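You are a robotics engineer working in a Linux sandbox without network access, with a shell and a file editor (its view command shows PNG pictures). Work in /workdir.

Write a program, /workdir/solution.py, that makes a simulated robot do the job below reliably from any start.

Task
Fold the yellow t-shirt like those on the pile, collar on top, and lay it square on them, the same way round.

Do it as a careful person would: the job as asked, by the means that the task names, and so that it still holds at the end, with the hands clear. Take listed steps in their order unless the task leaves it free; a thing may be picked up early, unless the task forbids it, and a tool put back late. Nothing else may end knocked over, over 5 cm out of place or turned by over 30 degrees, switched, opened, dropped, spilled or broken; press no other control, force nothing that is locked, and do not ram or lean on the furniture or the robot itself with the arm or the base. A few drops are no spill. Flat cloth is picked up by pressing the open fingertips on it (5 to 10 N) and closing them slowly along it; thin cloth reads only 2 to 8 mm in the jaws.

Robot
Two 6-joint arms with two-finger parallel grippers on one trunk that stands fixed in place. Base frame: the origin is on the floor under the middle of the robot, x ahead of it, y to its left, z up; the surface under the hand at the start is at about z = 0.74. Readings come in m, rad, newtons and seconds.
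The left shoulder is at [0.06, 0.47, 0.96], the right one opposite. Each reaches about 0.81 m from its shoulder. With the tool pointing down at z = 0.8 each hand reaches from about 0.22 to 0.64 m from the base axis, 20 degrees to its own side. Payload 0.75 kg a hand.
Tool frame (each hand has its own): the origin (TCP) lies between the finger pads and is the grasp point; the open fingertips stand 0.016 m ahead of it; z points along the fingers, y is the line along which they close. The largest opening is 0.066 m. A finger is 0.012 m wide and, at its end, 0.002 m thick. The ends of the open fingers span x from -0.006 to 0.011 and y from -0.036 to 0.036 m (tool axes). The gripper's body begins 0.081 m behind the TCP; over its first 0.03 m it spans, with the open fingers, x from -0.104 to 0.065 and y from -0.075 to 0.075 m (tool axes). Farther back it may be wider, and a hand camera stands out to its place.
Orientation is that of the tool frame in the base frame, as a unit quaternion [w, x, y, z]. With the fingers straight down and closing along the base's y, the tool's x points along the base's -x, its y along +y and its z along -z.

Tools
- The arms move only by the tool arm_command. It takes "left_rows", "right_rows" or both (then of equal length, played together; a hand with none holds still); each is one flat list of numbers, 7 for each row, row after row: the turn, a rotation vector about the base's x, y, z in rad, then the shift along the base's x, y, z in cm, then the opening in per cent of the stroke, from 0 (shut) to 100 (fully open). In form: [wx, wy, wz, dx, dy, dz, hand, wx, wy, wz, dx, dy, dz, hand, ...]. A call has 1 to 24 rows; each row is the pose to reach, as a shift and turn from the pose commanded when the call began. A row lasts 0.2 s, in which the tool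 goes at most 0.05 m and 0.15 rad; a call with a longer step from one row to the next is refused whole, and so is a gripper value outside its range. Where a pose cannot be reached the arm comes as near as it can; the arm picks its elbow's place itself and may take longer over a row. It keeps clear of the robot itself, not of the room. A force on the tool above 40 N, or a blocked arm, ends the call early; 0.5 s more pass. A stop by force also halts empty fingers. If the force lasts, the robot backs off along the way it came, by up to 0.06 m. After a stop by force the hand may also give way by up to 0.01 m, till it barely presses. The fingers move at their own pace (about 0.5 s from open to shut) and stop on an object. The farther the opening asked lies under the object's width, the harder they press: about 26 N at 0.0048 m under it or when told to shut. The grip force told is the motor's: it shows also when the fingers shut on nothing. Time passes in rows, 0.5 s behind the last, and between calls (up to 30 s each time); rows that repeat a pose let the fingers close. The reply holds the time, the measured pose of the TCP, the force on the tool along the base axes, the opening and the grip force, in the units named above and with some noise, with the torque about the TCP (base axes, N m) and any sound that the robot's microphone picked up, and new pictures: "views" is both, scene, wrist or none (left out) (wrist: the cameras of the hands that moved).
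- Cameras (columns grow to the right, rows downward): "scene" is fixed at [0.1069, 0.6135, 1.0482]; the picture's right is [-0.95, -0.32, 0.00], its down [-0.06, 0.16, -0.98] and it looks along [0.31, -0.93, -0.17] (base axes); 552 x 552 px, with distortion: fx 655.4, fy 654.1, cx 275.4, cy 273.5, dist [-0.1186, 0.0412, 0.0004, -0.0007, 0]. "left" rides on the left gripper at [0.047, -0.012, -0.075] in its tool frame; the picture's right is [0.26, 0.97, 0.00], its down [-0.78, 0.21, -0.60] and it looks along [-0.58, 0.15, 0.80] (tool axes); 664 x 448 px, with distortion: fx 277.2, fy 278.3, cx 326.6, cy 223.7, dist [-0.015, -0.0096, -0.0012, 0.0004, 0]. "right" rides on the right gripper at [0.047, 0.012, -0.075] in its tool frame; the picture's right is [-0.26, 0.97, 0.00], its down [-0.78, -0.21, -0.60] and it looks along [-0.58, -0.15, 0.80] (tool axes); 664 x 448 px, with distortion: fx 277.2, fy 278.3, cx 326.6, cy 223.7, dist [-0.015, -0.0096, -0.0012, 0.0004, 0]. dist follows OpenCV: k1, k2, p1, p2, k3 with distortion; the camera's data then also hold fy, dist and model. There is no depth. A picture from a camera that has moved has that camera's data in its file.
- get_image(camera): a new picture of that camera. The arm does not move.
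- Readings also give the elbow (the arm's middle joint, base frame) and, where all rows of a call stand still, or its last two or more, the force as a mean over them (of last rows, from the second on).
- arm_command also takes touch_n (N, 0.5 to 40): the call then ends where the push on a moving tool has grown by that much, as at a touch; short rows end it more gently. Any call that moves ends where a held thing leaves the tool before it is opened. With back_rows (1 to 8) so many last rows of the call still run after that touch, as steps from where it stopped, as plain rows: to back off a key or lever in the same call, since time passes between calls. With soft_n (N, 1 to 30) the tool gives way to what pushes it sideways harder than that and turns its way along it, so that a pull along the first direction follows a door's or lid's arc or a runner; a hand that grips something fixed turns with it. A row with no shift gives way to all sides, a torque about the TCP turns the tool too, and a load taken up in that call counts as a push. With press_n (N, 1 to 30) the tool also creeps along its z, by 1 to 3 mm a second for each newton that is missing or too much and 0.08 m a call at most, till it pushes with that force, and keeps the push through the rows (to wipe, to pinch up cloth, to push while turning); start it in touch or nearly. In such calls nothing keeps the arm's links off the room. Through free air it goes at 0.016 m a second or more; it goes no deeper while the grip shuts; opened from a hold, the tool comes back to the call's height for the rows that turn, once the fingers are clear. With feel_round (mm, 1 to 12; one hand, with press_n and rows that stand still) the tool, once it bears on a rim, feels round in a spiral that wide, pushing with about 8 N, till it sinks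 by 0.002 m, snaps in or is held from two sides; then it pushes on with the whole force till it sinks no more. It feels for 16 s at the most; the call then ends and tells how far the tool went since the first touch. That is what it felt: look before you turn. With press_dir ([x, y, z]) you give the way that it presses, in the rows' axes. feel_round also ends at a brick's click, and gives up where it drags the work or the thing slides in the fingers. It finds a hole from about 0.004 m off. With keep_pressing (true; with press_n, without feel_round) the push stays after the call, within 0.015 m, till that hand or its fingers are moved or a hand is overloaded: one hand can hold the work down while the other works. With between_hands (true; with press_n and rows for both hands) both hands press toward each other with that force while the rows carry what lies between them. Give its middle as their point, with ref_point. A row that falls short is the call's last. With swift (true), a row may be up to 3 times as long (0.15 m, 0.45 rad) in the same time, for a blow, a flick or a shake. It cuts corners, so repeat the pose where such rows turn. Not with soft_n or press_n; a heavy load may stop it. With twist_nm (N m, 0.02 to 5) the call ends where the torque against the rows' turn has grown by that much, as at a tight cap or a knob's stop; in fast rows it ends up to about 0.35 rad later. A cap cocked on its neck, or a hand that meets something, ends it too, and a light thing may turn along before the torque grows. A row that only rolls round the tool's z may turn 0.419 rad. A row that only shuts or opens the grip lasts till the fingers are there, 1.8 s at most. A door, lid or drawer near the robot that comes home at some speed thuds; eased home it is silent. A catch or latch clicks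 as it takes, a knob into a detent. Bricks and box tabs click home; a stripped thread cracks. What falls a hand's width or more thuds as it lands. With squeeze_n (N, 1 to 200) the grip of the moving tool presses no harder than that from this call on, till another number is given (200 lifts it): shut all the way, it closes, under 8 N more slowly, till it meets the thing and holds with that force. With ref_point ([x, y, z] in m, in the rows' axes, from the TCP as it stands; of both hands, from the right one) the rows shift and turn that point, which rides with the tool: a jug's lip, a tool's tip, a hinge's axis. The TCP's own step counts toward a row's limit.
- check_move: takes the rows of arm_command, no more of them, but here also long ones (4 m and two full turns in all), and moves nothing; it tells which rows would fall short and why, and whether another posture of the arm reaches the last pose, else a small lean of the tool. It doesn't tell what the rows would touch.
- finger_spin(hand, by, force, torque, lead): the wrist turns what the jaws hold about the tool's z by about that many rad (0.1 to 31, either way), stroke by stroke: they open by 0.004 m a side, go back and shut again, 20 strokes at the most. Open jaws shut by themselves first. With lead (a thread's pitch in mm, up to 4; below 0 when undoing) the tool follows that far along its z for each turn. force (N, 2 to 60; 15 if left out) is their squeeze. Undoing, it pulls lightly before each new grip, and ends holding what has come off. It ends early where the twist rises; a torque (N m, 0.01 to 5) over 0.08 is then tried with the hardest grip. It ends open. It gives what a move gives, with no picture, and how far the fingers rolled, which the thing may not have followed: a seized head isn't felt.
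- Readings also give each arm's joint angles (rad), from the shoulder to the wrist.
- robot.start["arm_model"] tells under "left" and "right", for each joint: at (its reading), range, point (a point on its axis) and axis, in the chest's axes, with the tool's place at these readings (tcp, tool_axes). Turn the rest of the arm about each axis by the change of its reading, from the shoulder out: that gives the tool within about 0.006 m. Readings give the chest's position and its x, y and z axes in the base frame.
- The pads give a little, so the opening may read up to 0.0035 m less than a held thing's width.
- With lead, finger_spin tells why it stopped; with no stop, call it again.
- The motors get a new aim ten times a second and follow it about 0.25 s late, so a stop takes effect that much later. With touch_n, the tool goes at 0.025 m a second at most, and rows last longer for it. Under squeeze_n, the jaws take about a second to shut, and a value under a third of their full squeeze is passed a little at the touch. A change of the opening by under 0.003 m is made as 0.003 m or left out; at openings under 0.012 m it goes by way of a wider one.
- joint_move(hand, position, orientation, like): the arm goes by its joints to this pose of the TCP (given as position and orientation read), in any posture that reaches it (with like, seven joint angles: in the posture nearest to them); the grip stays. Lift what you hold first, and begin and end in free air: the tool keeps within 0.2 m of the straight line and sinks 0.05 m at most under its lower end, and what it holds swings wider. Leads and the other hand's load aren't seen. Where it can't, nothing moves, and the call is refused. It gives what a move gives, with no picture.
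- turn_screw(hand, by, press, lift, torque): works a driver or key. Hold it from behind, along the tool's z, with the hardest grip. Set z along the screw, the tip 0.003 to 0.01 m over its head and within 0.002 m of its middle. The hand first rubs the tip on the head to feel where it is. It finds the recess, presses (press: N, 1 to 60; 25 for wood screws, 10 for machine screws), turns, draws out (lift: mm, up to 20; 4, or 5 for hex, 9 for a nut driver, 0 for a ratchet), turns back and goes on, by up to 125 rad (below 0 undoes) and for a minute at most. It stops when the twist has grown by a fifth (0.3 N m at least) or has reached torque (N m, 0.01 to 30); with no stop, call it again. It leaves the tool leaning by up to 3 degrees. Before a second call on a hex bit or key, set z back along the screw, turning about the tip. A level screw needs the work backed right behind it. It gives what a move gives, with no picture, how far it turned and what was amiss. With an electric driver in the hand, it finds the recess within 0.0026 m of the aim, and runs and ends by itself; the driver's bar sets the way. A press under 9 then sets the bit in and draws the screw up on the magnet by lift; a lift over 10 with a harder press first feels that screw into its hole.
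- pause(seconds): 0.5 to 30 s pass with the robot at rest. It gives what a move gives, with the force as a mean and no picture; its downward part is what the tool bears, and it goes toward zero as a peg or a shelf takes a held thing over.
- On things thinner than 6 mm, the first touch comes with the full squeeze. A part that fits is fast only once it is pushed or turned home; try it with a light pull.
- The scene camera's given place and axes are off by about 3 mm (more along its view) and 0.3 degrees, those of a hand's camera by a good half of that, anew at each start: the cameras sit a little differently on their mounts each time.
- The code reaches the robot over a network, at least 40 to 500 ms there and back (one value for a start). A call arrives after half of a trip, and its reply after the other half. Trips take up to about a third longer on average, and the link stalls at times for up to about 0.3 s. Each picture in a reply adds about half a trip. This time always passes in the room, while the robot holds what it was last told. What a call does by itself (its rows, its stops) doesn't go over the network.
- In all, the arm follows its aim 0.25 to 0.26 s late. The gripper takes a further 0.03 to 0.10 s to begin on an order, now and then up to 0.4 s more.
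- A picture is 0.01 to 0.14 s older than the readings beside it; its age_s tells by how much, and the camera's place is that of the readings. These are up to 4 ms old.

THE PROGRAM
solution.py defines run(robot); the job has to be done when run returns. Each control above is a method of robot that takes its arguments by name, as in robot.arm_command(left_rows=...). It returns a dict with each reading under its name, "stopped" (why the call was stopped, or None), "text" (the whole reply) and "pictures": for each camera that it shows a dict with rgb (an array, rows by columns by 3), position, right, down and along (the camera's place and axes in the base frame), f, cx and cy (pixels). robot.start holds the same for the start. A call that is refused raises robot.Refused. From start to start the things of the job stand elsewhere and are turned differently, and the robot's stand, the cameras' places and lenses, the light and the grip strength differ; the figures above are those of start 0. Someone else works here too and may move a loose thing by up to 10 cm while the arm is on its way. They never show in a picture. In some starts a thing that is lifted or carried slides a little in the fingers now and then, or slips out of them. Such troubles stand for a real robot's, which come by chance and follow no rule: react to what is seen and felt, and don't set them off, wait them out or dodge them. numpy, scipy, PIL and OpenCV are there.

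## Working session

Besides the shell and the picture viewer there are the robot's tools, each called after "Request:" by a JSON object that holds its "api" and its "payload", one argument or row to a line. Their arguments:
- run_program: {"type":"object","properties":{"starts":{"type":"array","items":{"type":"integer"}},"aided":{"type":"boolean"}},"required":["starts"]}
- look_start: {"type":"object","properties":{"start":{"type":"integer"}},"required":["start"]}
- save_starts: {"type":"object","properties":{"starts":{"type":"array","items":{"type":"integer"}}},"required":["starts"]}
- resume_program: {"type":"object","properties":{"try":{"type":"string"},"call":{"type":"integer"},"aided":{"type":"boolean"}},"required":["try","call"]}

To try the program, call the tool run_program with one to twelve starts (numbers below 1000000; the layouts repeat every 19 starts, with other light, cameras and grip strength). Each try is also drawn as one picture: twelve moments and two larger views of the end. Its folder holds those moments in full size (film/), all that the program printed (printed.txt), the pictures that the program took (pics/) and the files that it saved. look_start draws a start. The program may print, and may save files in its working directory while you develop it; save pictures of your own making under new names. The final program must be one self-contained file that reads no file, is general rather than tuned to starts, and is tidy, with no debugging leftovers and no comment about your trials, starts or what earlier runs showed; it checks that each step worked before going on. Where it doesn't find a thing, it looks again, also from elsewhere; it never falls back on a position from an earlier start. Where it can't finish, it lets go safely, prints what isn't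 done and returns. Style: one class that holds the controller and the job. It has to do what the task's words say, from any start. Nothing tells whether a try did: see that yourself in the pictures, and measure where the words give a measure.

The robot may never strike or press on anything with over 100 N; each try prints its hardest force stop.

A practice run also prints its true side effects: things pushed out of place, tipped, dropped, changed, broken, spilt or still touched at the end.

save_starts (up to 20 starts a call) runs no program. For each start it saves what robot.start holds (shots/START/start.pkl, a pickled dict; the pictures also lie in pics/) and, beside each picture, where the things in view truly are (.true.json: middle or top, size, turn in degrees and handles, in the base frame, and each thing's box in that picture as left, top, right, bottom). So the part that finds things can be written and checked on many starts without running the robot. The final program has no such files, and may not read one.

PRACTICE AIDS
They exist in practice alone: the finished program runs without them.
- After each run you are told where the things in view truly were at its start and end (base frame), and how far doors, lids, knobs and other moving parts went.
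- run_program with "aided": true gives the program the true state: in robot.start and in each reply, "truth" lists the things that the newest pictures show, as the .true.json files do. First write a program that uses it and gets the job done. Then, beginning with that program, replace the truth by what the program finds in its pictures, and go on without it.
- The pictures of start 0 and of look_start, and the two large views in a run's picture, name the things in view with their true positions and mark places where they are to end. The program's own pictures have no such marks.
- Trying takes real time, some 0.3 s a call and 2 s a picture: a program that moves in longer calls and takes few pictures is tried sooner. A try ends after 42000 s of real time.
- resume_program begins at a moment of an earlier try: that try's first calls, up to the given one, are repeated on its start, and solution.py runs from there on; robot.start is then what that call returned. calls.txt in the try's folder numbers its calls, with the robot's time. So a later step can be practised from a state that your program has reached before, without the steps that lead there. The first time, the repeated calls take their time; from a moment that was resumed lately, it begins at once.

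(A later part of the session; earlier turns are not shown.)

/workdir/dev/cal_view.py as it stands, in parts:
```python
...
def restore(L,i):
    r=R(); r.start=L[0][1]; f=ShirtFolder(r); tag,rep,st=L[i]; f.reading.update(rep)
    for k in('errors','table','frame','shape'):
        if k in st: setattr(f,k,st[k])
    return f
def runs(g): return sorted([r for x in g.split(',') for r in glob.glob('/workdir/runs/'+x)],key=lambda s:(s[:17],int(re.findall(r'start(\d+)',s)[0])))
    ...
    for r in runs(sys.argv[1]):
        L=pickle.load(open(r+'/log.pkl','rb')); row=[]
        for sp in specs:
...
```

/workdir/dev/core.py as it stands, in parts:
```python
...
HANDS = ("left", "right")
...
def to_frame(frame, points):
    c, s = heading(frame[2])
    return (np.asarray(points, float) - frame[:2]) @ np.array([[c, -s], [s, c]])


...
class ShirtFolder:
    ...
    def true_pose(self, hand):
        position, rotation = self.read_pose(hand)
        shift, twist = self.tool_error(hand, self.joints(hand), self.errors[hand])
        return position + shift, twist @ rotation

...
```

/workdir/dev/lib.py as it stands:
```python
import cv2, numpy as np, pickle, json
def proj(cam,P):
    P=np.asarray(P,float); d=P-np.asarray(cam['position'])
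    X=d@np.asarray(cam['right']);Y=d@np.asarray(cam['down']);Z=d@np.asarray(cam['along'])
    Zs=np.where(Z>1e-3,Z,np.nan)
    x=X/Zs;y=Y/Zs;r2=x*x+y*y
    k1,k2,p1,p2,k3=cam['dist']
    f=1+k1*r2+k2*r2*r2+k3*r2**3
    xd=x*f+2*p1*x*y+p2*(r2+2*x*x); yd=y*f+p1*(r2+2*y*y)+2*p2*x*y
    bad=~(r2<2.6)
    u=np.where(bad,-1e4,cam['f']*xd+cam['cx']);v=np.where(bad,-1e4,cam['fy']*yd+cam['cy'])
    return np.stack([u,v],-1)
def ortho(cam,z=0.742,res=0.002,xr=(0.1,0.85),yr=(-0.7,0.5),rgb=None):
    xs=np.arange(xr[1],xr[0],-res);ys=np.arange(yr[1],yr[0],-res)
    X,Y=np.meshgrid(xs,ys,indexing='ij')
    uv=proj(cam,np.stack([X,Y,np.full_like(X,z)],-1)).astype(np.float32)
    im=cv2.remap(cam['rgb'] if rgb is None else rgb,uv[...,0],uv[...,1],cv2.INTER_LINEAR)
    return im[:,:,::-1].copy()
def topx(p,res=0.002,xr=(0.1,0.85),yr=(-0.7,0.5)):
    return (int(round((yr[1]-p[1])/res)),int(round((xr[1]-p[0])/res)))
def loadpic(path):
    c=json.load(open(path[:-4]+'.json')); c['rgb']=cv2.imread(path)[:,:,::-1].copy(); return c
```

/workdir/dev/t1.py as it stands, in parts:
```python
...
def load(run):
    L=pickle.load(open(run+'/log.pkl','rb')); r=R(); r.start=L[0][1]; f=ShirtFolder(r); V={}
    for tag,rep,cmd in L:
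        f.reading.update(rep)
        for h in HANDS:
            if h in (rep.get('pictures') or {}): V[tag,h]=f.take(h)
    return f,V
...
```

View /workdir/dev/s.png

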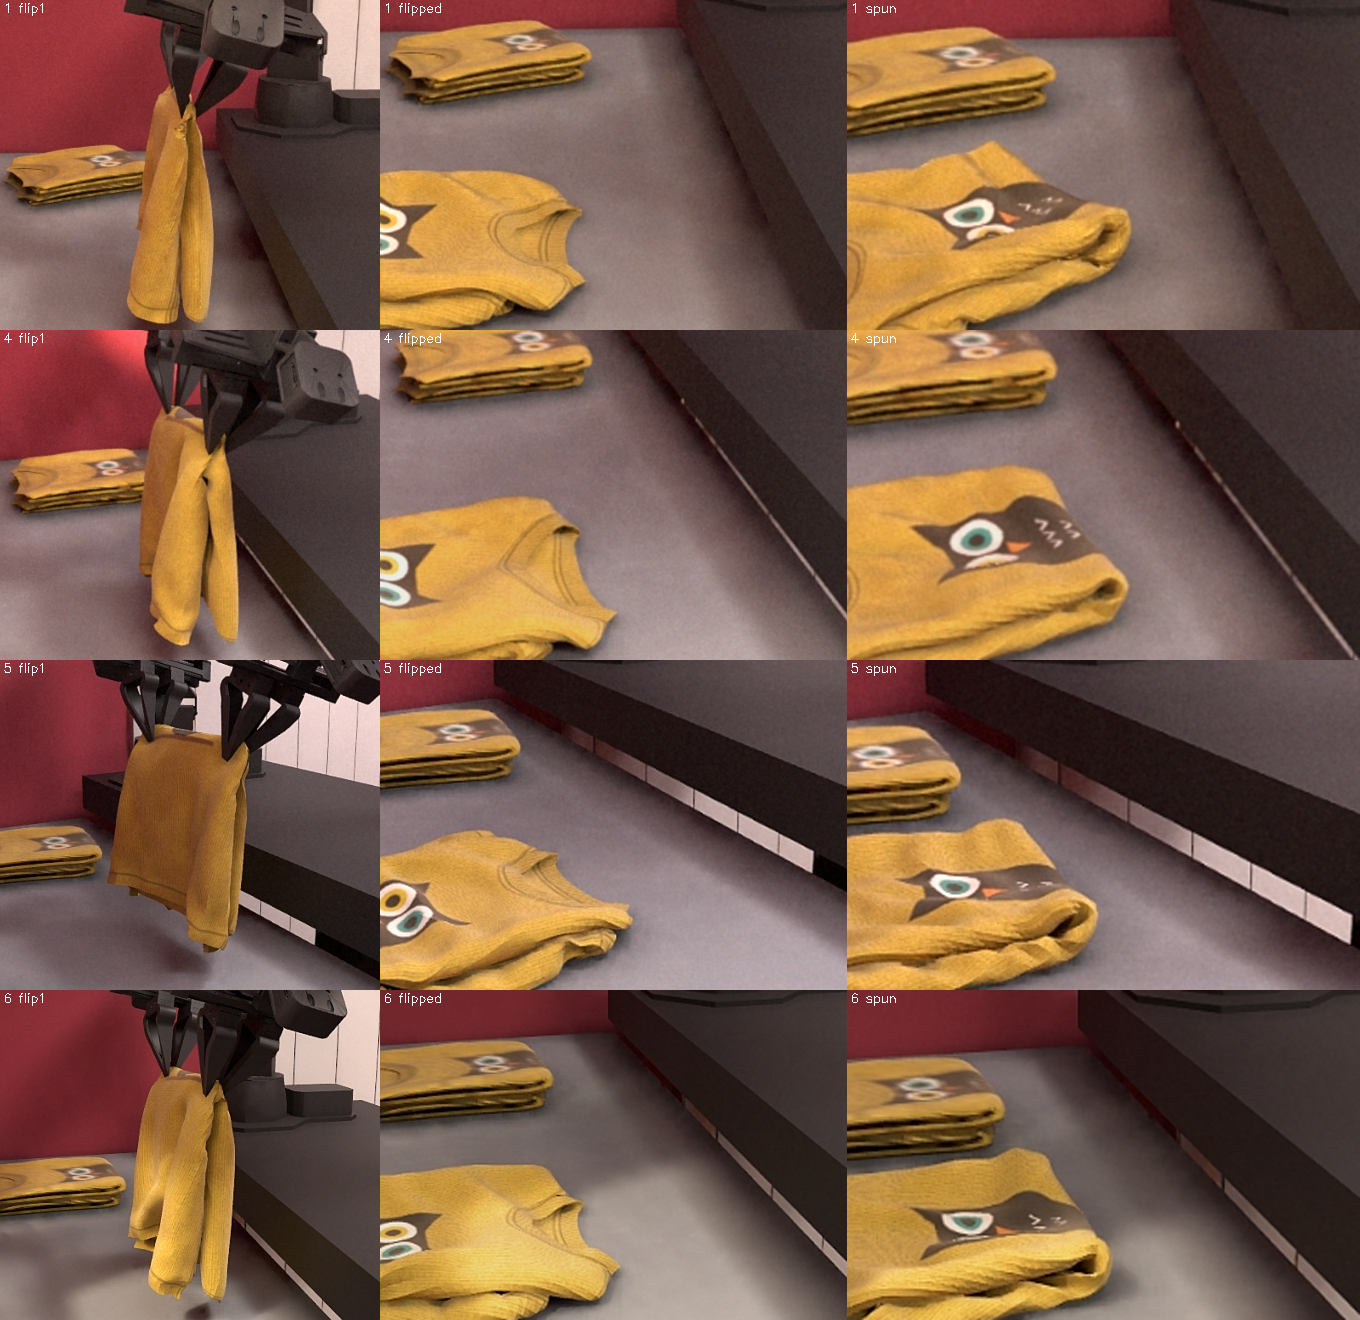

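```bash
cd /workdir && export OMP_NUM_THREADS=1; cat > dev/t5.py <<'E'
import sys; sys.path.insert(0,'/workdir/dev')
from cal_view import *
for r in runs(sys.argv[1]):
    L=pickle.load(open(r+'/log.pkl','rb')); tags=[x[0] for x in L]
    if 'down3' not in tags: continue
    i=tags.index('side2'); fr=L[i][2]['frame']; out=f"{r[-11:]:>12} ang {fr[2]:4.1f}"
    k=max(j for j in range(tags.index('hem')) if tags[j].startswith('pinch'))
    for name,j in (('pinch',k),('hem',tags.index('hem')),('down',tags.index('down3'))):
        f=restore(L,j); P=[]
        for h in HANDS:
            p,R=f.true_pose(h); t=p+f.TIP*R[:,2]; P.append(np.r_[to_frame(fr,t[:2]),t[2]-f.table])
        d=(P[0]-P[1])*1000; out+=f" | {name} du {d[0]:4.0f} dv {d[1]:4.0f} dz {d[2]:3.0f} v {500*(P[0]+P[1])[1]:3.0f}"
    print(out)
E
python3 dev/t5.py '013_start9,014_*,015_*'
```

```text
 /013_start9 ang  1.1 | pinch du    0 dv  132 dz  -3 v  -0 | hem du   -0 dv  148 dz   2 v  -0 | down du   -1 dv  150 dz  -6 v   2
 /014_start0 ang  1.9 | pinch du    2 dv  130 dz  -1 v   0 | hem du    4 dv  144 dz  -1 v   0 | down du   -2 dv  148 dz  -6 v   1
 /014_start1 ang  0.4 | pinch du   -3 dv  138 dz  -1 v   1 | hem du    1 dv  165 dz   1 v   2 | down du   -1 dv  161 dz  -2 v  -6
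 /014_start4 ang  2.2 | pinch du    2 dv  134 dz  -3 v   1 | hem du   -2 dv  156 dz  -3 v  -2 | down du    0 dv  154 dz   1 v  -9
 /014_start5 ang  2.0 | pinch du    0 dv  129 dz   0 v   0 | hem du   -0 dv  159 dz   1 v   1 | down du    0 dv  153 dz  10 v -13
 /014_start6 ang  4.2 | pinch du    1 dv  137 dz  -3 v   2 | hem du   -2 dv  164 dz  -2 v   1 | down du   -2 dv  159 dz  -1 v   0
 /014_start7 ang  4.4 | pinch du    0 dv  120 dz  -0 v  -0 | hem du   -2 dv  142 dz  -1 v  -1 | down du    0 dv  142 dz   1 v   6
 /014_start9 ang  0.6 | pinch du    4 dv  133 dz  -4 v   2 | hem du   -1 dv  161 dz   2 v  -1 | down du    1 dv  156 dz  -1 v  -5
 014_start12 ang  2.0 | pinch du    4 dv  124 dz   0 v   2 | hem du    1 dv  146 dz   2 v  -0 | down du    1 dv  145 dz  -4 v  -0
 014_start13 ang  1.6 | pinch du   -1 dv  128 dz  -2 v   1 | hem du   -5 dv  157 dz   4 v   1 | down du   -1 dv  150 dz  -0 v  -5
 014_start14 ang  4.6 | pinch du    8 dv  121 dz  16 v   1 | hem du    0 dv  146 dz  -0 v  -1 | down du   -2 dv  142 dz  -2 v  -4
 014_start15 ang  0.4 | pinch du   10 dv  132 dz  -1 v   4 | hem du   -1 dv  159 dz  -2 v  -2 | down du    3 dv  155 dz   5 v -12
 014_start16 ang  5.2 | pinch du    0 dv  126 dz  -0 v   1 | hem du   -1 dv  145 dz  -2 v   0 | down du   -1 dv  145 dz   0 v  -1
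 /015_start0 ang  3.0 | pinch du   -5 dv  114 dz  -0 v  -2 | hem du   -3 dv  136 dz  -4 v  -0 | down du    1 dv  135 dz   6 v -10
 015_start12 ang  2.9 | pinch du    6 dv  131 dz  -4 v   4 | hem du    1 dv  147 dz  -2 v   1 | down du   -2 dv  150 dz  -8 v   2
 015_start13 ang  2.9 | pinch du   -1 dv   96 dz  -2 v  -1 | hem du    0 dv  112 dz  -3 v  -1 | down du   -0 dv  115 dz  -4 v   4
 015_start14 ang  1.3 | pinch du   -1 dv   94 dz   1 v   1 | hem du   -0 dv  114 dz   0 v   1 | down du   -0 dv  112 dz  -7 v   2
 015_start15 ang -0.3 | pinch du    1 dv  105 dz  -2 v  -1 | hem du    0 dv  120 dz  -2 v   1 | down du    0 dv  122 dz  -7 v   3
 015_start16 ang  2.5 | pinch du    0 dv   93 dz   0 v   3 | hem du    0 dv  112 dz  -1 v   1 | down du    1 dv  115 dz   3 v   1
```

```bash
cd /workdir; ls; ls dev; ls runs | tail -30; wc -l dev/core.py dev/wrap.py; cat dev/build.sh
```

```text
__pycache__
dev
pics
runs
shots
solution.py
start0
base.py
build.sh
cal.pkl
cal.py
cal2.py
cal3.pkl
cal3.py
cal4.pkl
cal4.py
cal_view.py
cmp.py
core.py
core_013.py
core_014.py
e1.py
e2.py
e3.py
e4.py
e5.py
e6.py
e7.py
e8.py
fingers.py
kin.py
lib.py
m_left.png
m_right.png
m_scene.png
mock.py
mock.sh
mock2.py
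mont.py
o.png
o1.py
s.png
s1.png
s2.png
s3.png
seg1.py
sheet.py
stack.py
t1.py
t2.py
t3.py
t4.py
t5.py
viewsearch.py
vs2.py
vs3.py
wrap.py
013_start16
013_start4
013_start5
013_start6
013_start7
013_start9
014_start0
014_start1
014_start12
014_start13
014_start14
014_start15
014_start16
014_start4
014_start5
014_start6
014_start7
014_start9
015_start0
015_start1
015_start12
015_start13
015_start14
015_start15
015_start16
015_start4
015_start5
015_start6
015_start7
015_start9
  836 dev/core.py
   38 dev/wrap.py
  874 total
#!/bin/bash
# usage: build.sh "python dict of overrides"
cd /workdir; cat dev/core.py dev/wrap.py > solution.py; echo "OVER=${1:-{\}}" >> solution.py; python3 -m py_compile solution.py && echo built
```

```bash
cd /workdir; sed -n 1,420p dev/core.py
```

```text
"""Folds the T-shirt that lies face down on the table and lays it on the pile of folded ones.

The hand cameras are first calibrated on the outline of the flat shirt. Both hands then fold in
the two sides and fold the hem up to the collar. The right hand lifts the packet by its fold,
turns it round and draws it onto the pile, so that it comes to lie collar up.
"""
import re
from types import SimpleNamespace

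import cv2
import numpy as np

HANDS = ("left", "right")
SIDE = {"left": 1, "right": -1}
OTHER = {"left": "right", "right": "left"}
UP = np.array([0.0, 0.0, 1.0])


def turn(vector):
    """Rotation matrix of a rotation vector."""
    return cv2.Rodrigues(np.asarray(vector, float))[0]


def turn_between(start, end):
    """Rotation vector that takes one orientation to another."""
    return cv2.Rodrigues(end @ start.T)[0].ravel()


def heading(degrees):
    """Unit vector in the table's plane."""
    return np.array([np.cos(np.radians(degrees)), np.sin(np.radians(degrees))])


def bearing(vector):
    return np.degrees(np.arctan2(vector[1], vector[0]))


def tilt(lean, toward):
    """Rotation that leans downward fingers by so many degrees toward a bearing."""
    x, y = heading(toward)
    return turn(np.radians(lean) * np.array([y, -x, 0.0]))


def down(yaw):
    """Fingers straight down; at yaw 0 they close along y, at 90 along x."""
    return turn(np.radians(yaw) * UP) @ np.diag([-1.0, 1.0, -1.0])


def to_table(frame, points):
    """From a frame (x, y, bearing), with u along and v to the left, to the base frame."""
    c, s = heading(frame[2])
    return np.asarray(points, float) @ np.array([[c, s], [-s, c]]) + frame[:2]


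def to_frame(frame, points):
    c, s = heading(frame[2])
    return (np.asarray(points, float) - frame[:2]) @ np.array([[c, -s], [s, c]])


def hull(points):
    return cv2.convexHull(points.astype(np.float32))[:, 0]


class Trouble(Exception):
    """The job can't go on."""


class ShirtFolder:
    # The robot, in m.
    WRIST = 0.2             # from the wrist to the TCP
    REACH = 0.58            # from the shoulder to the wrist, with the elbow still bent
    TIP = 0.016             # from the TCP to the fingertips
    STROKE = 0.066
    FINGER = np.array([[x, y, z] for z, xs, ys in ((0.018, (-0.006, 0.013), (-0.003, 0.004)),
                                                   (-0.04, (-0.016, 0.024), (-0.002, 0.032)),
                                                   (-0.07, (-0.020, 0.028), (-0.002, 0.038)))
                       for x in xs for y in ys])
    # Poses from which the open fingers hide little: x, y, z, yaw, lean and its bearing.
    VIEWS = {"table": {"left": (0.259, 0.238, 1.2, -10, 41, -131), "right": (0.267, -0.3, 1.151, 11, 45, 130)},
             "near": {"left": (0.27, 0.2, 0.87, -40, 0, 0), "right": (0.27, -0.22, 0.87, 40, 0, 0)},
             "pile": {"left": (0.38, 0.2, 1.22, -12, 58, -117), "right": (0.36, -0.357, 1.23, -69, 52, 98)}}
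    # The map of the table: its corner and cell size in m, and its cells along x and y.
    MAP_CORNER, CELL, MAP_SHAPE = np.array([0.1, -0.75]), 0.001, (750, 1200)
    # Half a T-shirt of length 1, as a first guess: hem, armpit, cuff, cuff, shoulder, neck, nape.
    T_SHIRT = np.array([[0.0, 0.37], [0.6, 0.37], [0.56, 0.47], [0.77, 0.56], [0.88, 0.4], [1.0, 0.12], [0.97, 0.05]])
    HEM, ARMPIT, CUFF_LOW, CUFF_HIGH, SHOULDER, NECK, NAPE = range(7)
    P = dict(place=0.276, bulge=0.003, cuff_bite=0.032, cuff_top=0.75, cuff_end=0.03, cuff_over=-0.008, cuff_sweep=0.025,
             corner_dir=35, corner_u=0.027, corner_v=0.021, corner_gap=58, corner_turn=75, corner_lean=28,
             corner_top=0.9, corner_end=0.022, corner_over=-0.003, corner_sweep=0.018, corner_open=40,
             hem_bite=0.022, hem_gap=62, hem_in=0.018, hem_tilt=7, hem_lift=0.24, hem_taut=0.004, hem_end=0.035, hem_over=-0.016, hem_lean=-10, hem_sweep=0.015,
             steps=("fold_hem", "spin", "flip", "drag"), spin_yaw=90, half=0.096, hem_top=0.175, flip_bite=0.034, flip_gap=80, flip_in=0.025, flip_end=0.035,
             edge_bite=0.04, edge_gap=92, edge_tilt=10, edge_u=0.003, drag_high=0.075, drag_end=0.025, drag_in=0.008, drag_sweep=0.015, roll_top=0.12,
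             fold_at=0.038, fold_gap=88, fold_tilt=8, peel=1.0,
             lay_from=0.1, lay_lean=25, lay_high=0.165, lay_end=0.025, lay_in=0.015, lay_sweep=0.015)

    def __init__(self, robot):
        self.robot = robot
        self.reading = dict(robot.start)
        self.table = 0.74
        self.arms = {hand: self.read_model(hand) for hand in HANDS}
        self.errors = {hand: np.zeros(12) for hand in HANDS}
        self.sent, self.aim = {}, {}
        for hand in HANDS:
            self.resync(hand)
            self.aim[hand] = (*self.sent[hand], 100.0)
        self.shape = self.frame = self.pile = self.cloth = None

    # ------------------------------------------------------------------ kinematics

    def read_model(self, hand):
        model = self.reading["arm_model"][hand]
        chest, axes = np.array(self.reading["chest position"]), np.array(self.reading["chest axes"])
        used = np.linalg.norm(model["axis"], axis=1) > 0.5
        spin = np.array(model["axis"])[used] @ axes
        return SimpleNamespace(used=used, at=np.array(model["at"])[used], range=np.array(model["range"])[used],
                               points=np.array(model["point"])[used] @ axes + chest,
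                               axes=spin / np.linalg.norm(spin, axis=1, keepdims=True),
                               tcp=np.array(model["tcp"]) @ axes + chest,
                               tool=axes.T @ np.array(model["tool_axes"]).T)

    def joints(self, hand):
        return np.array(self.reading[hand + "_joint angles"])[self.arms[hand].used]

    def forward(self, hand, joints):
        """The TCP, the tool's axes and the Jacobian at these joint angles."""
        arm = self.arms[hand]
        rotation, shift, points, axes = np.eye(3), np.zeros(3), [], []
        for point, axis, angle in zip(arm.points, arm.axes, joints - arm.at):
            points.append(rotation @ point + shift)
            axes.append(rotation @ axis)
            step = turn(axis * angle)
            shift = shift + rotation @ (point - step @ point)
            rotation = rotation @ step
        tcp = rotation @ arm.tcp + shift
        return tcp, rotation @ arm.tool, np.hstack([np.cross(axes, tcp - points), self.WRIST * np.array(axes)]).T

    def inverse(self, hand, position, rotation, joints):
        """The joint angles for a pose, from nearby ones."""
        for _ in range(8):
            tcp, tool, jacobian = self.forward(hand, joints)
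            miss = np.r_[position - tcp, self.WRIST * turn_between(tool, rotation)]
            if np.linalg.norm(miss) < 0.001:
                break
            step = np.linalg.solve(jacobian.T @ jacobian + 4e-4 * np.eye(6), jacobian.T @ miss)
            joints = np.clip(joints + step, *self.arms[hand].range.T)
        return joints

    def tool_error(self, hand, joints, errors):
        """How the tool is shifted and turned by errors of the joints and of the arm's place."""
        tcp, tool, _ = self.forward(hand, joints)
        true_tcp, true_tool, _ = self.forward(hand, joints + errors[:6])
        return true_tcp - tcp + errors[6:9], true_tool @ tool.T

    def read_pose(self, hand):
        w, *vector = self.reading[hand + "_orientation"]
        size = np.linalg.norm(vector)
        return np.array(self.reading[hand + "_position"]), turn(np.array(vector) * 2 * np.arctan2(size, w) / size)

    def true_pose(self, hand):
        position, rotation = self.read_pose(hand)
        shift, twist = self.tool_error(hand, self.joints(hand), self.errors[hand])
        return position + shift, twist @ rotation

    def reaches(self, hand, place, height, rotation):
        wrist = self.above(place, height, rotation) - self.WRIST * rotation[:, 2]
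        return np.linalg.norm(wrist - self.arms[hand].points[1]) < self.REACH

    def pose(self, hand, place, height, rotation, opening):
        """A waypoint for the fingertips, the tool leaned away from the shoulder as far as the reach needs."""
        outward = bearing(place - self.arms[hand].points[1][:2])
        for lean in range(60):
            leaned = tilt(lean, outward) @ rotation
            if self.reaches(hand, place, height, leaned):
                return self.above(place, height, leaned), leaned, opening
        raise Trouble(f"the {hand} hand can't reach {np.round(place, 2)}")

    def level(self, hand, place, yaw):
        """An orientation that reaches a place on the table with both fingertips at one height."""
        for lean in sorted(range(-45, 46), key=abs):
            if self.reaches(hand, place, 0.02, tilt(lean, yaw) @ down(yaw)):
                return tilt(lean, yaw) @ down(yaw)
        raise Trouble(f"the {hand} hand can't reach the cloth at {np.round(place, 2)}")

    def above(self, place, height, rotation):
        """The TCP's position when the fingertips stand so high over a place on the table."""
        return np.r_[place, self.table + height] - self.TIP * rotation[:, 2]

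    # ------------------------------------------------------------------ motion

    def resync(self, hand):
        self.sent[hand] = self.read_pose(hand)

    def move(self, paths, step=0.045, rows=1, hold=0, **options):
        """Takes the hands together through waypoints (position, orientation, opening; None keeps it)."""
        ways = {hand: [] for hand in paths}
        for waypoints in zip(*paths.values()):
            starts = [self.aim[hand] for hand in paths]
            ends = [[old if new is None else new for old, new in zip(*pair)] for pair in zip(starts, waypoints)]
            count = max(rows, *(int(np.ceil(max(np.linalg.norm(end[0] - start[0]) / step,
                                                np.linalg.norm(turn_between(start[1], end[1])) / 0.135)))
                                for start, end in zip(starts, ends)))
            for hand, start, end in zip(paths, starts, ends):
                for part in np.linspace(0, 1, count + 1)[1:]:
                    ways[hand].append((start[0] + part * (end[0] - start[0]),
                                       turn(part * turn_between(start[1], end[1])) @ start[1],
                                       start[2] + part * (end[2] - start[2])))
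                self.aim[hand] = tuple(end)
        ways = {hand: way + way[-1:] * hold for hand, way in ways.items()}
        while all(ways.values()):
            batch = {hand: self.commands(hand, way[:24]) for hand, way in ways.items()}
            last = len(next(iter(ways.values()))) <= 24
            short = self.send(batch, {k: v for k, v in options.items() if k != "views" or last})
            ways = {hand: way[short or 24:] for hand, way in ways.items()}
            if short and all(ways.values()):
                return self.move(ways, **options)

    def commands(self, hand, way):
        """The poses to command so that the tool truly takes this way, in steps the arm accepts."""
        joints, (last_position, last_rotation), result = self.joints(hand), self.sent[hand], []
        for position, rotation, opening in way:
            joints = self.inverse(hand, position, rotation, joints)
            shift, twist = self.tool_error(hand, joints, -self.errors[hand])
            change, swing = position + shift - last_position, turn_between(last_rotation, twist @ rotation)
            last_position = last_position + change * min(1, 0.049 / max(np.linalg.norm(change), 1e-9))
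            last_rotation = turn(swing * min(1, 0.148 / max(np.linalg.norm(swing), 1e-9))) @ last_rotation
            result.append((last_position, last_rotation, opening))
        return result

    def send(self, batch, options):
        rows = {hand + "_rows": [float(number) for position, rotation, opening in way for number in
                                 (*turn_between(self.sent[hand][1], rotation), *(100 * (position - self.sent[hand][0])),
                                  np.clip(opening, 0, 100))]
                for hand, way in batch.items()}
        reply = self.robot.arm_command(**rows, **options)
        self.reading.update(reply)
        short = re.search(r"out of reach.*?row (\d+)", reply["text"])
        for hand, way in batch.items():
            self.sent[hand] = way[-1][:2]
            if reply["stopped"] or short:
                self.resync(hand)
                self.aim[hand] = (*self.true_pose(hand), way[int(short[1]) - 1 if short else -1][2])
            elif "press_n" in options:
                sunk = (self.read_pose(hand)[0][2] - 0.005 - self.sent[hand][0][2]) * UP
                self.sent[hand] = (self.sent[hand][0] + sunk, self.sent[hand][1])
                self.aim[hand] = (self.aim[hand][0] + sunk, *self.aim[hand][1:])
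        if reply["stopped"]:
            raise Trouble(f"a move was cut short: {reply['stopped']}")
        return int(short[1]) if short else 0

    def tips(self, hand):
        """The place on the table under the fingertips."""
        position, rotation = self.true_pose(hand)
        return (position + self.TIP * rotation[:, 2])[:2]

    def settle(self, paths, **options):
        """Like move, but first takes up what the soft joints have left the tools short of."""
        for hand in paths:
            self.resync(hand)
        self.move(paths, **options)

    def view_pose(self, name, hand, offset=(0, 0)):
        x, y, z, yaw, lean, toward = self.VIEWS[name][hand]
        return np.array([x + offset[0], y + offset[1], z]), tilt(lean, toward) @ down(yaw), 100

    # ------------------------------------------------------------------ seeing

    def take(self, hand):
        """The hand's newest picture, with where it shows yellow and where the fingers leave it free."""
        picture = self.reading["pictures"][hand]
        lens = np.array([[picture["f"], 0, picture["cx"]], [0, picture["fy"], picture["cy"]], [0, 0, 1]])
        rgb = cv2.undistort(picture["rgb"], lens, np.array(picture["dist"], float)).astype(np.float32)
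        _, green, blue = cv2.split(cv2.GaussianBlur(rgb, (0, 0), 0.8))
        view = SimpleNamespace(hand=hand, joints=self.joints(hand), lens=lens, grey=green,
                               position=np.array(picture["position"]),
                               axes=np.array([picture[axis] for axis in ("right", "down", "along")]),
                               yellow=np.clip((green - blue) / (green + blue + 10) / 0.44, 0, 1) * (green > 40))
        view.tcp, view.tool = self.read_pose(hand)
        view.free = np.zeros(green.shape, np.uint8)
        view.free[6:-6, 6:-6] = 1
        for side in (1, -1):
            finger = (self.FINGER + [0, self.reading[hand + "_grip_width"] / 2, 0]) * [1, side, 1]
            seen = (finger @ view.tool.T + view.tcp - view.position) @ view.axes.T
            pixels = seen[:, :2] / np.maximum(seen[:, 2:], 0.003) * lens.diagonal()[:2] + lens[:2, 2]
            cv2.fillConvexPoly(view.free, cv2.convexHull(pixels.astype(np.int32)), 0)
        return view

    def look(self, name, offset=(0, 0)):
        self.move({hand: [self.view_pose(name, hand, offset)] for hand in HANDS}, hold=2, views="wrist")
        return [self.take(hand) for hand in HANDS]

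    def camera(self, view, errors=None):
        """Where the camera truly stood, and its axes as rows."""
        errors = self.errors[view.hand] if errors is None else errors
        shift, twist = self.tool_error(view.hand, view.joints, errors)
        return view.tcp + shift + twist @ (view.position - view.tcp + view.tool @ errors[9:]), view.axes @ twist.T

    def from_above(self, view, image, height):
        """A picture redrawn on the map of the table as if all in it lay at this height."""
        position, axes = self.camera(view)
        corner = np.r_[self.MAP_CORNER, self.table + height] - position
        warp = view.lens @ axes @ np.array([[0, self.CELL, corner[0]], [self.CELL, 0, corner[1]], [0, 0, corner[2]]])
        flat = cv2.warpPerspective(image.astype(np.float32), warp, self.MAP_SHAPE[::-1],
                                   flags=cv2.INTER_LINEAR | cv2.WARP_INVERSE_MAP)
        rows, columns = np.ogrid[:self.MAP_SHAPE[0], :self.MAP_SHAPE[1]]
        return flat * (warp[2, 0] * columns + warp[2, 1] * rows + warp[2, 2] > 0.02)

    def cloth_map(self, views, height):
        """The cells that all the views that see them show yellow, and the cells that are seen at all."""
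        cloth, seen = np.ones(self.MAP_SHAPE, bool), np.zeros(self.MAP_SHAPE, bool)
        for view in views:
            free = self.from_above(view, view.free, height) > 0.99
            cloth &= (self.from_above(view, view.yellow, height) > 0.5) | ~free
            seen |= free
        return cloth & seen, seen

    def patches(self, cloth):
        """The outlines of the larger pieces in a map, in m, the largest first."""
        cloth = cv2.morphologyEx(cloth.astype(np.uint8), cv2.MORPH_OPEN, np.ones((9, 9), np.uint8))
        outlines = cv2.findContours(cloth, cv2.RETR_EXTERNAL, cv2.CHAIN_APPROX_NONE)[0]
        return [outline[:, 0, ::-1] * self.CELL + self.MAP_CORNER
                for outline in sorted(outlines, key=cv2.contourArea, reverse=True)
                if cv2.contourArea(outline) * self.CELL ** 2 > 0.008]

    def filled(self, outline):
        area = np.zeros(self.MAP_SHAPE, np.uint8)
        cv2.fillPoly(area, [np.round((outline - self.MAP_CORNER) / self.CELL).astype(np.int32)[:, ::-1]], 1)
        return area > 0

    def edge_rays(self, view):
        """Rays, in the camera's axes, to points on the rim of the yellow and to points just outside them."""
        outlines = cv2.findContours((view.yellow > 0.5).astype(np.uint8), cv2.RETR_EXTERNAL, cv2.CHAIN_APPROX_NONE)[0]
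        pixels = np.vstack([np.zeros((0, 2), int)] + [o[::6, 0] for o in outlines if cv2.contourArea(o) > 600])
        pixels = pixels[view.free[pixels[:, 1], pixels[:, 0]] > 0]
        at = (pixels[:, 1], pixels[:, 0])
        inward = np.c_[np.gradient(view.yellow, axis=1)[at], np.gradient(view.yellow, axis=0)[at]]
        steepness = np.linalg.norm(inward, axis=1, keepdims=True) + 1e-6
        pixels = pixels + inward / steepness * np.clip((0.5 - view.yellow[at][:, None]) / steepness, -1, 1)
        return [np.c_[some, np.ones(len(some))] @ np.linalg.inv(view.lens).T
                for some in (pixels, pixels - inward / steepness)]

    @staticmethod
    def outline(shape):
        return np.vstack([shape, shape[::-1] * [1, -1]])

    def off_outline(self, camera, rays, table, frame, shape):
        """How far, in pixels, each ray meets the table from the shirt's outline, and where in its frame."""
        position, axes = camera
        rays = rays @ axes
        slope = np.maximum(-rays[:, 2], 0.05)
        depth = (position[2] - table) / slope
        points = to_frame(frame, position[:2] + depth[:, None] * rays[:, :2])
        corners = self.outline(shape)
        edges = np.roll(corners, -1, 0) - corners
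        offsets = points[:, None] - corners
        offsets -= np.clip((offsets * edges).sum(2) / (edges ** 2).sum(1), 0, 1)[..., None] * edges
        nearest = (offsets ** 2).sum(2).argmin(1)
        offsets, edges = offsets[np.arange(len(points)), nearest], edges[nearest]
        outside = np.sign(edges[:, 0] * offsets[:, 1] - edges[:, 1] * offsets[:, 0])
        return outside * np.linalg.norm(offsets, axis=1) / depth * 277 * slope / np.linalg.norm(rays, axis=1), points

    @staticmethod
    def robust_fit(misses, usable, prior, size, scales):
        """Gauss-Newton on unknowns of about unit size; misses well beyond the shrinking scale have no pull."""
        values = np.zeros(size)
        for scale in scales:
            now = misses(values)
            weights = np.r_[usable(values) / (1 + (now / scale) ** 2) / max(scale / 2, 1.5), np.ones(len(prior(values)))]
            now = np.r_[now, prior(values)]
            slopes = np.array([np.r_[misses(values + step), prior(values + step)] - now
                               for step in 1e-4 * np.eye(size)]).T / 1e-4
            values = values - np.linalg.lstsq(slopes * weights[:, None], now * weights, rcond=None)[0]
        return values

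    def rough_frame(self, views, shape=None):
        """Lays a T-shirt over the largest yellow piece. Gives its frame, its shape and how well it covers."""
        pieces = self.patches(self.cloth_map(views, 0.002)[0])
        if not pieces:
            return None, shape, 0.0
        cloth = self.filled(pieces[0])
        middle = np.argwhere(cloth).mean(0) * self.CELL + self.MAP_CORNER
        if shape is None:
            unit = cv2.contourArea(self.outline(self.T_SHIRT).astype(np.float32))
            shape = self.T_SHIRT * np.sqrt(cloth.sum() / unit) * self.CELL
        moments = cv2.moments(self.outline(shape).astype(np.float32))
        frames = [np.r_[middle - heading(angle) * moments["m10"] / moments["m00"], angle] for angle in range(-180, 180, 6)]
        covers = [(area & cloth).sum() / (area | cloth).sum()
                  for area in (self.filled(to_table(frame, self.outline(shape))) for frame in frames)]
        return frames[int(np.argmax(covers))], shape, max(covers)

    def calibrate(self, views, frame, shape):
        """Finds the arms' errors, the table's height and the shirt's outline on which all the views agree."""
        rays = [self.edge_rays(view) for view in views]
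        arm = [0.04, 0.02, 0.02, 0.08, 0.04, 0.05] + [0.006] * 3 + [0.002] * 3
        spread = np.r_[arm, arm, 0.004, 0.1, 0.1, 20, 0.3, 0, np.full(13, 0.01), np.full(3 * len(views), 0.004)]
        guess = np.r_[np.zeros(24), self.table, frame, 1, np.zeros(14 + 3 * len(views))]
        working = [(hand, self.inverse(hand, np.array([x, y * SIDE[hand], 0.85]), down(0), self.arms[hand].at))
                   for hand in HANDS for x, y in ((0.3, 0.05), (0.5, 0.2), (0.3, 0.35))]

        def unpack(values):
            values = guess + values * spread
            return (dict(zip(HANDS, values[:24].reshape(2, 12))), values[24], values[25:28],
                    shape * values[28] + values[29:43].reshape(-1, 2), values[43:].reshape(-1, 3))

        def misses(values, outside=0):
            errors, *layout, play = unpack(values)
            cameras = [self.camera(view, errors[view.hand]) for view in views]
            return np.concatenate([self.off_outline((position, axes @ turn(slack)), some[outside], *layout)[0]
                                   for (position, axes), slack, some in zip(cameras, play, rays)])

        def usable(values):
            return misses(values, 1) - misses(values) > 0.4

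        def prior(values):
            """The errors turn the tools by degrees, but shift them by millimetres only."""
            errors = unpack(values)[0]
            return np.r_[values, np.ravel([self.tool_error(hand, q, errors[hand])[0] for hand, q in working]) / 0.005]

        values = self.robust_fit(misses, usable, prior, len(guess), (30, 25, 20, 15, 10, 8, 6, 4, 3, 2, 2))
        self.errors, self.table, self.frame, self.shape, _ = unpack(values)
        off = np.abs(misses(values))[usable(values)]
```

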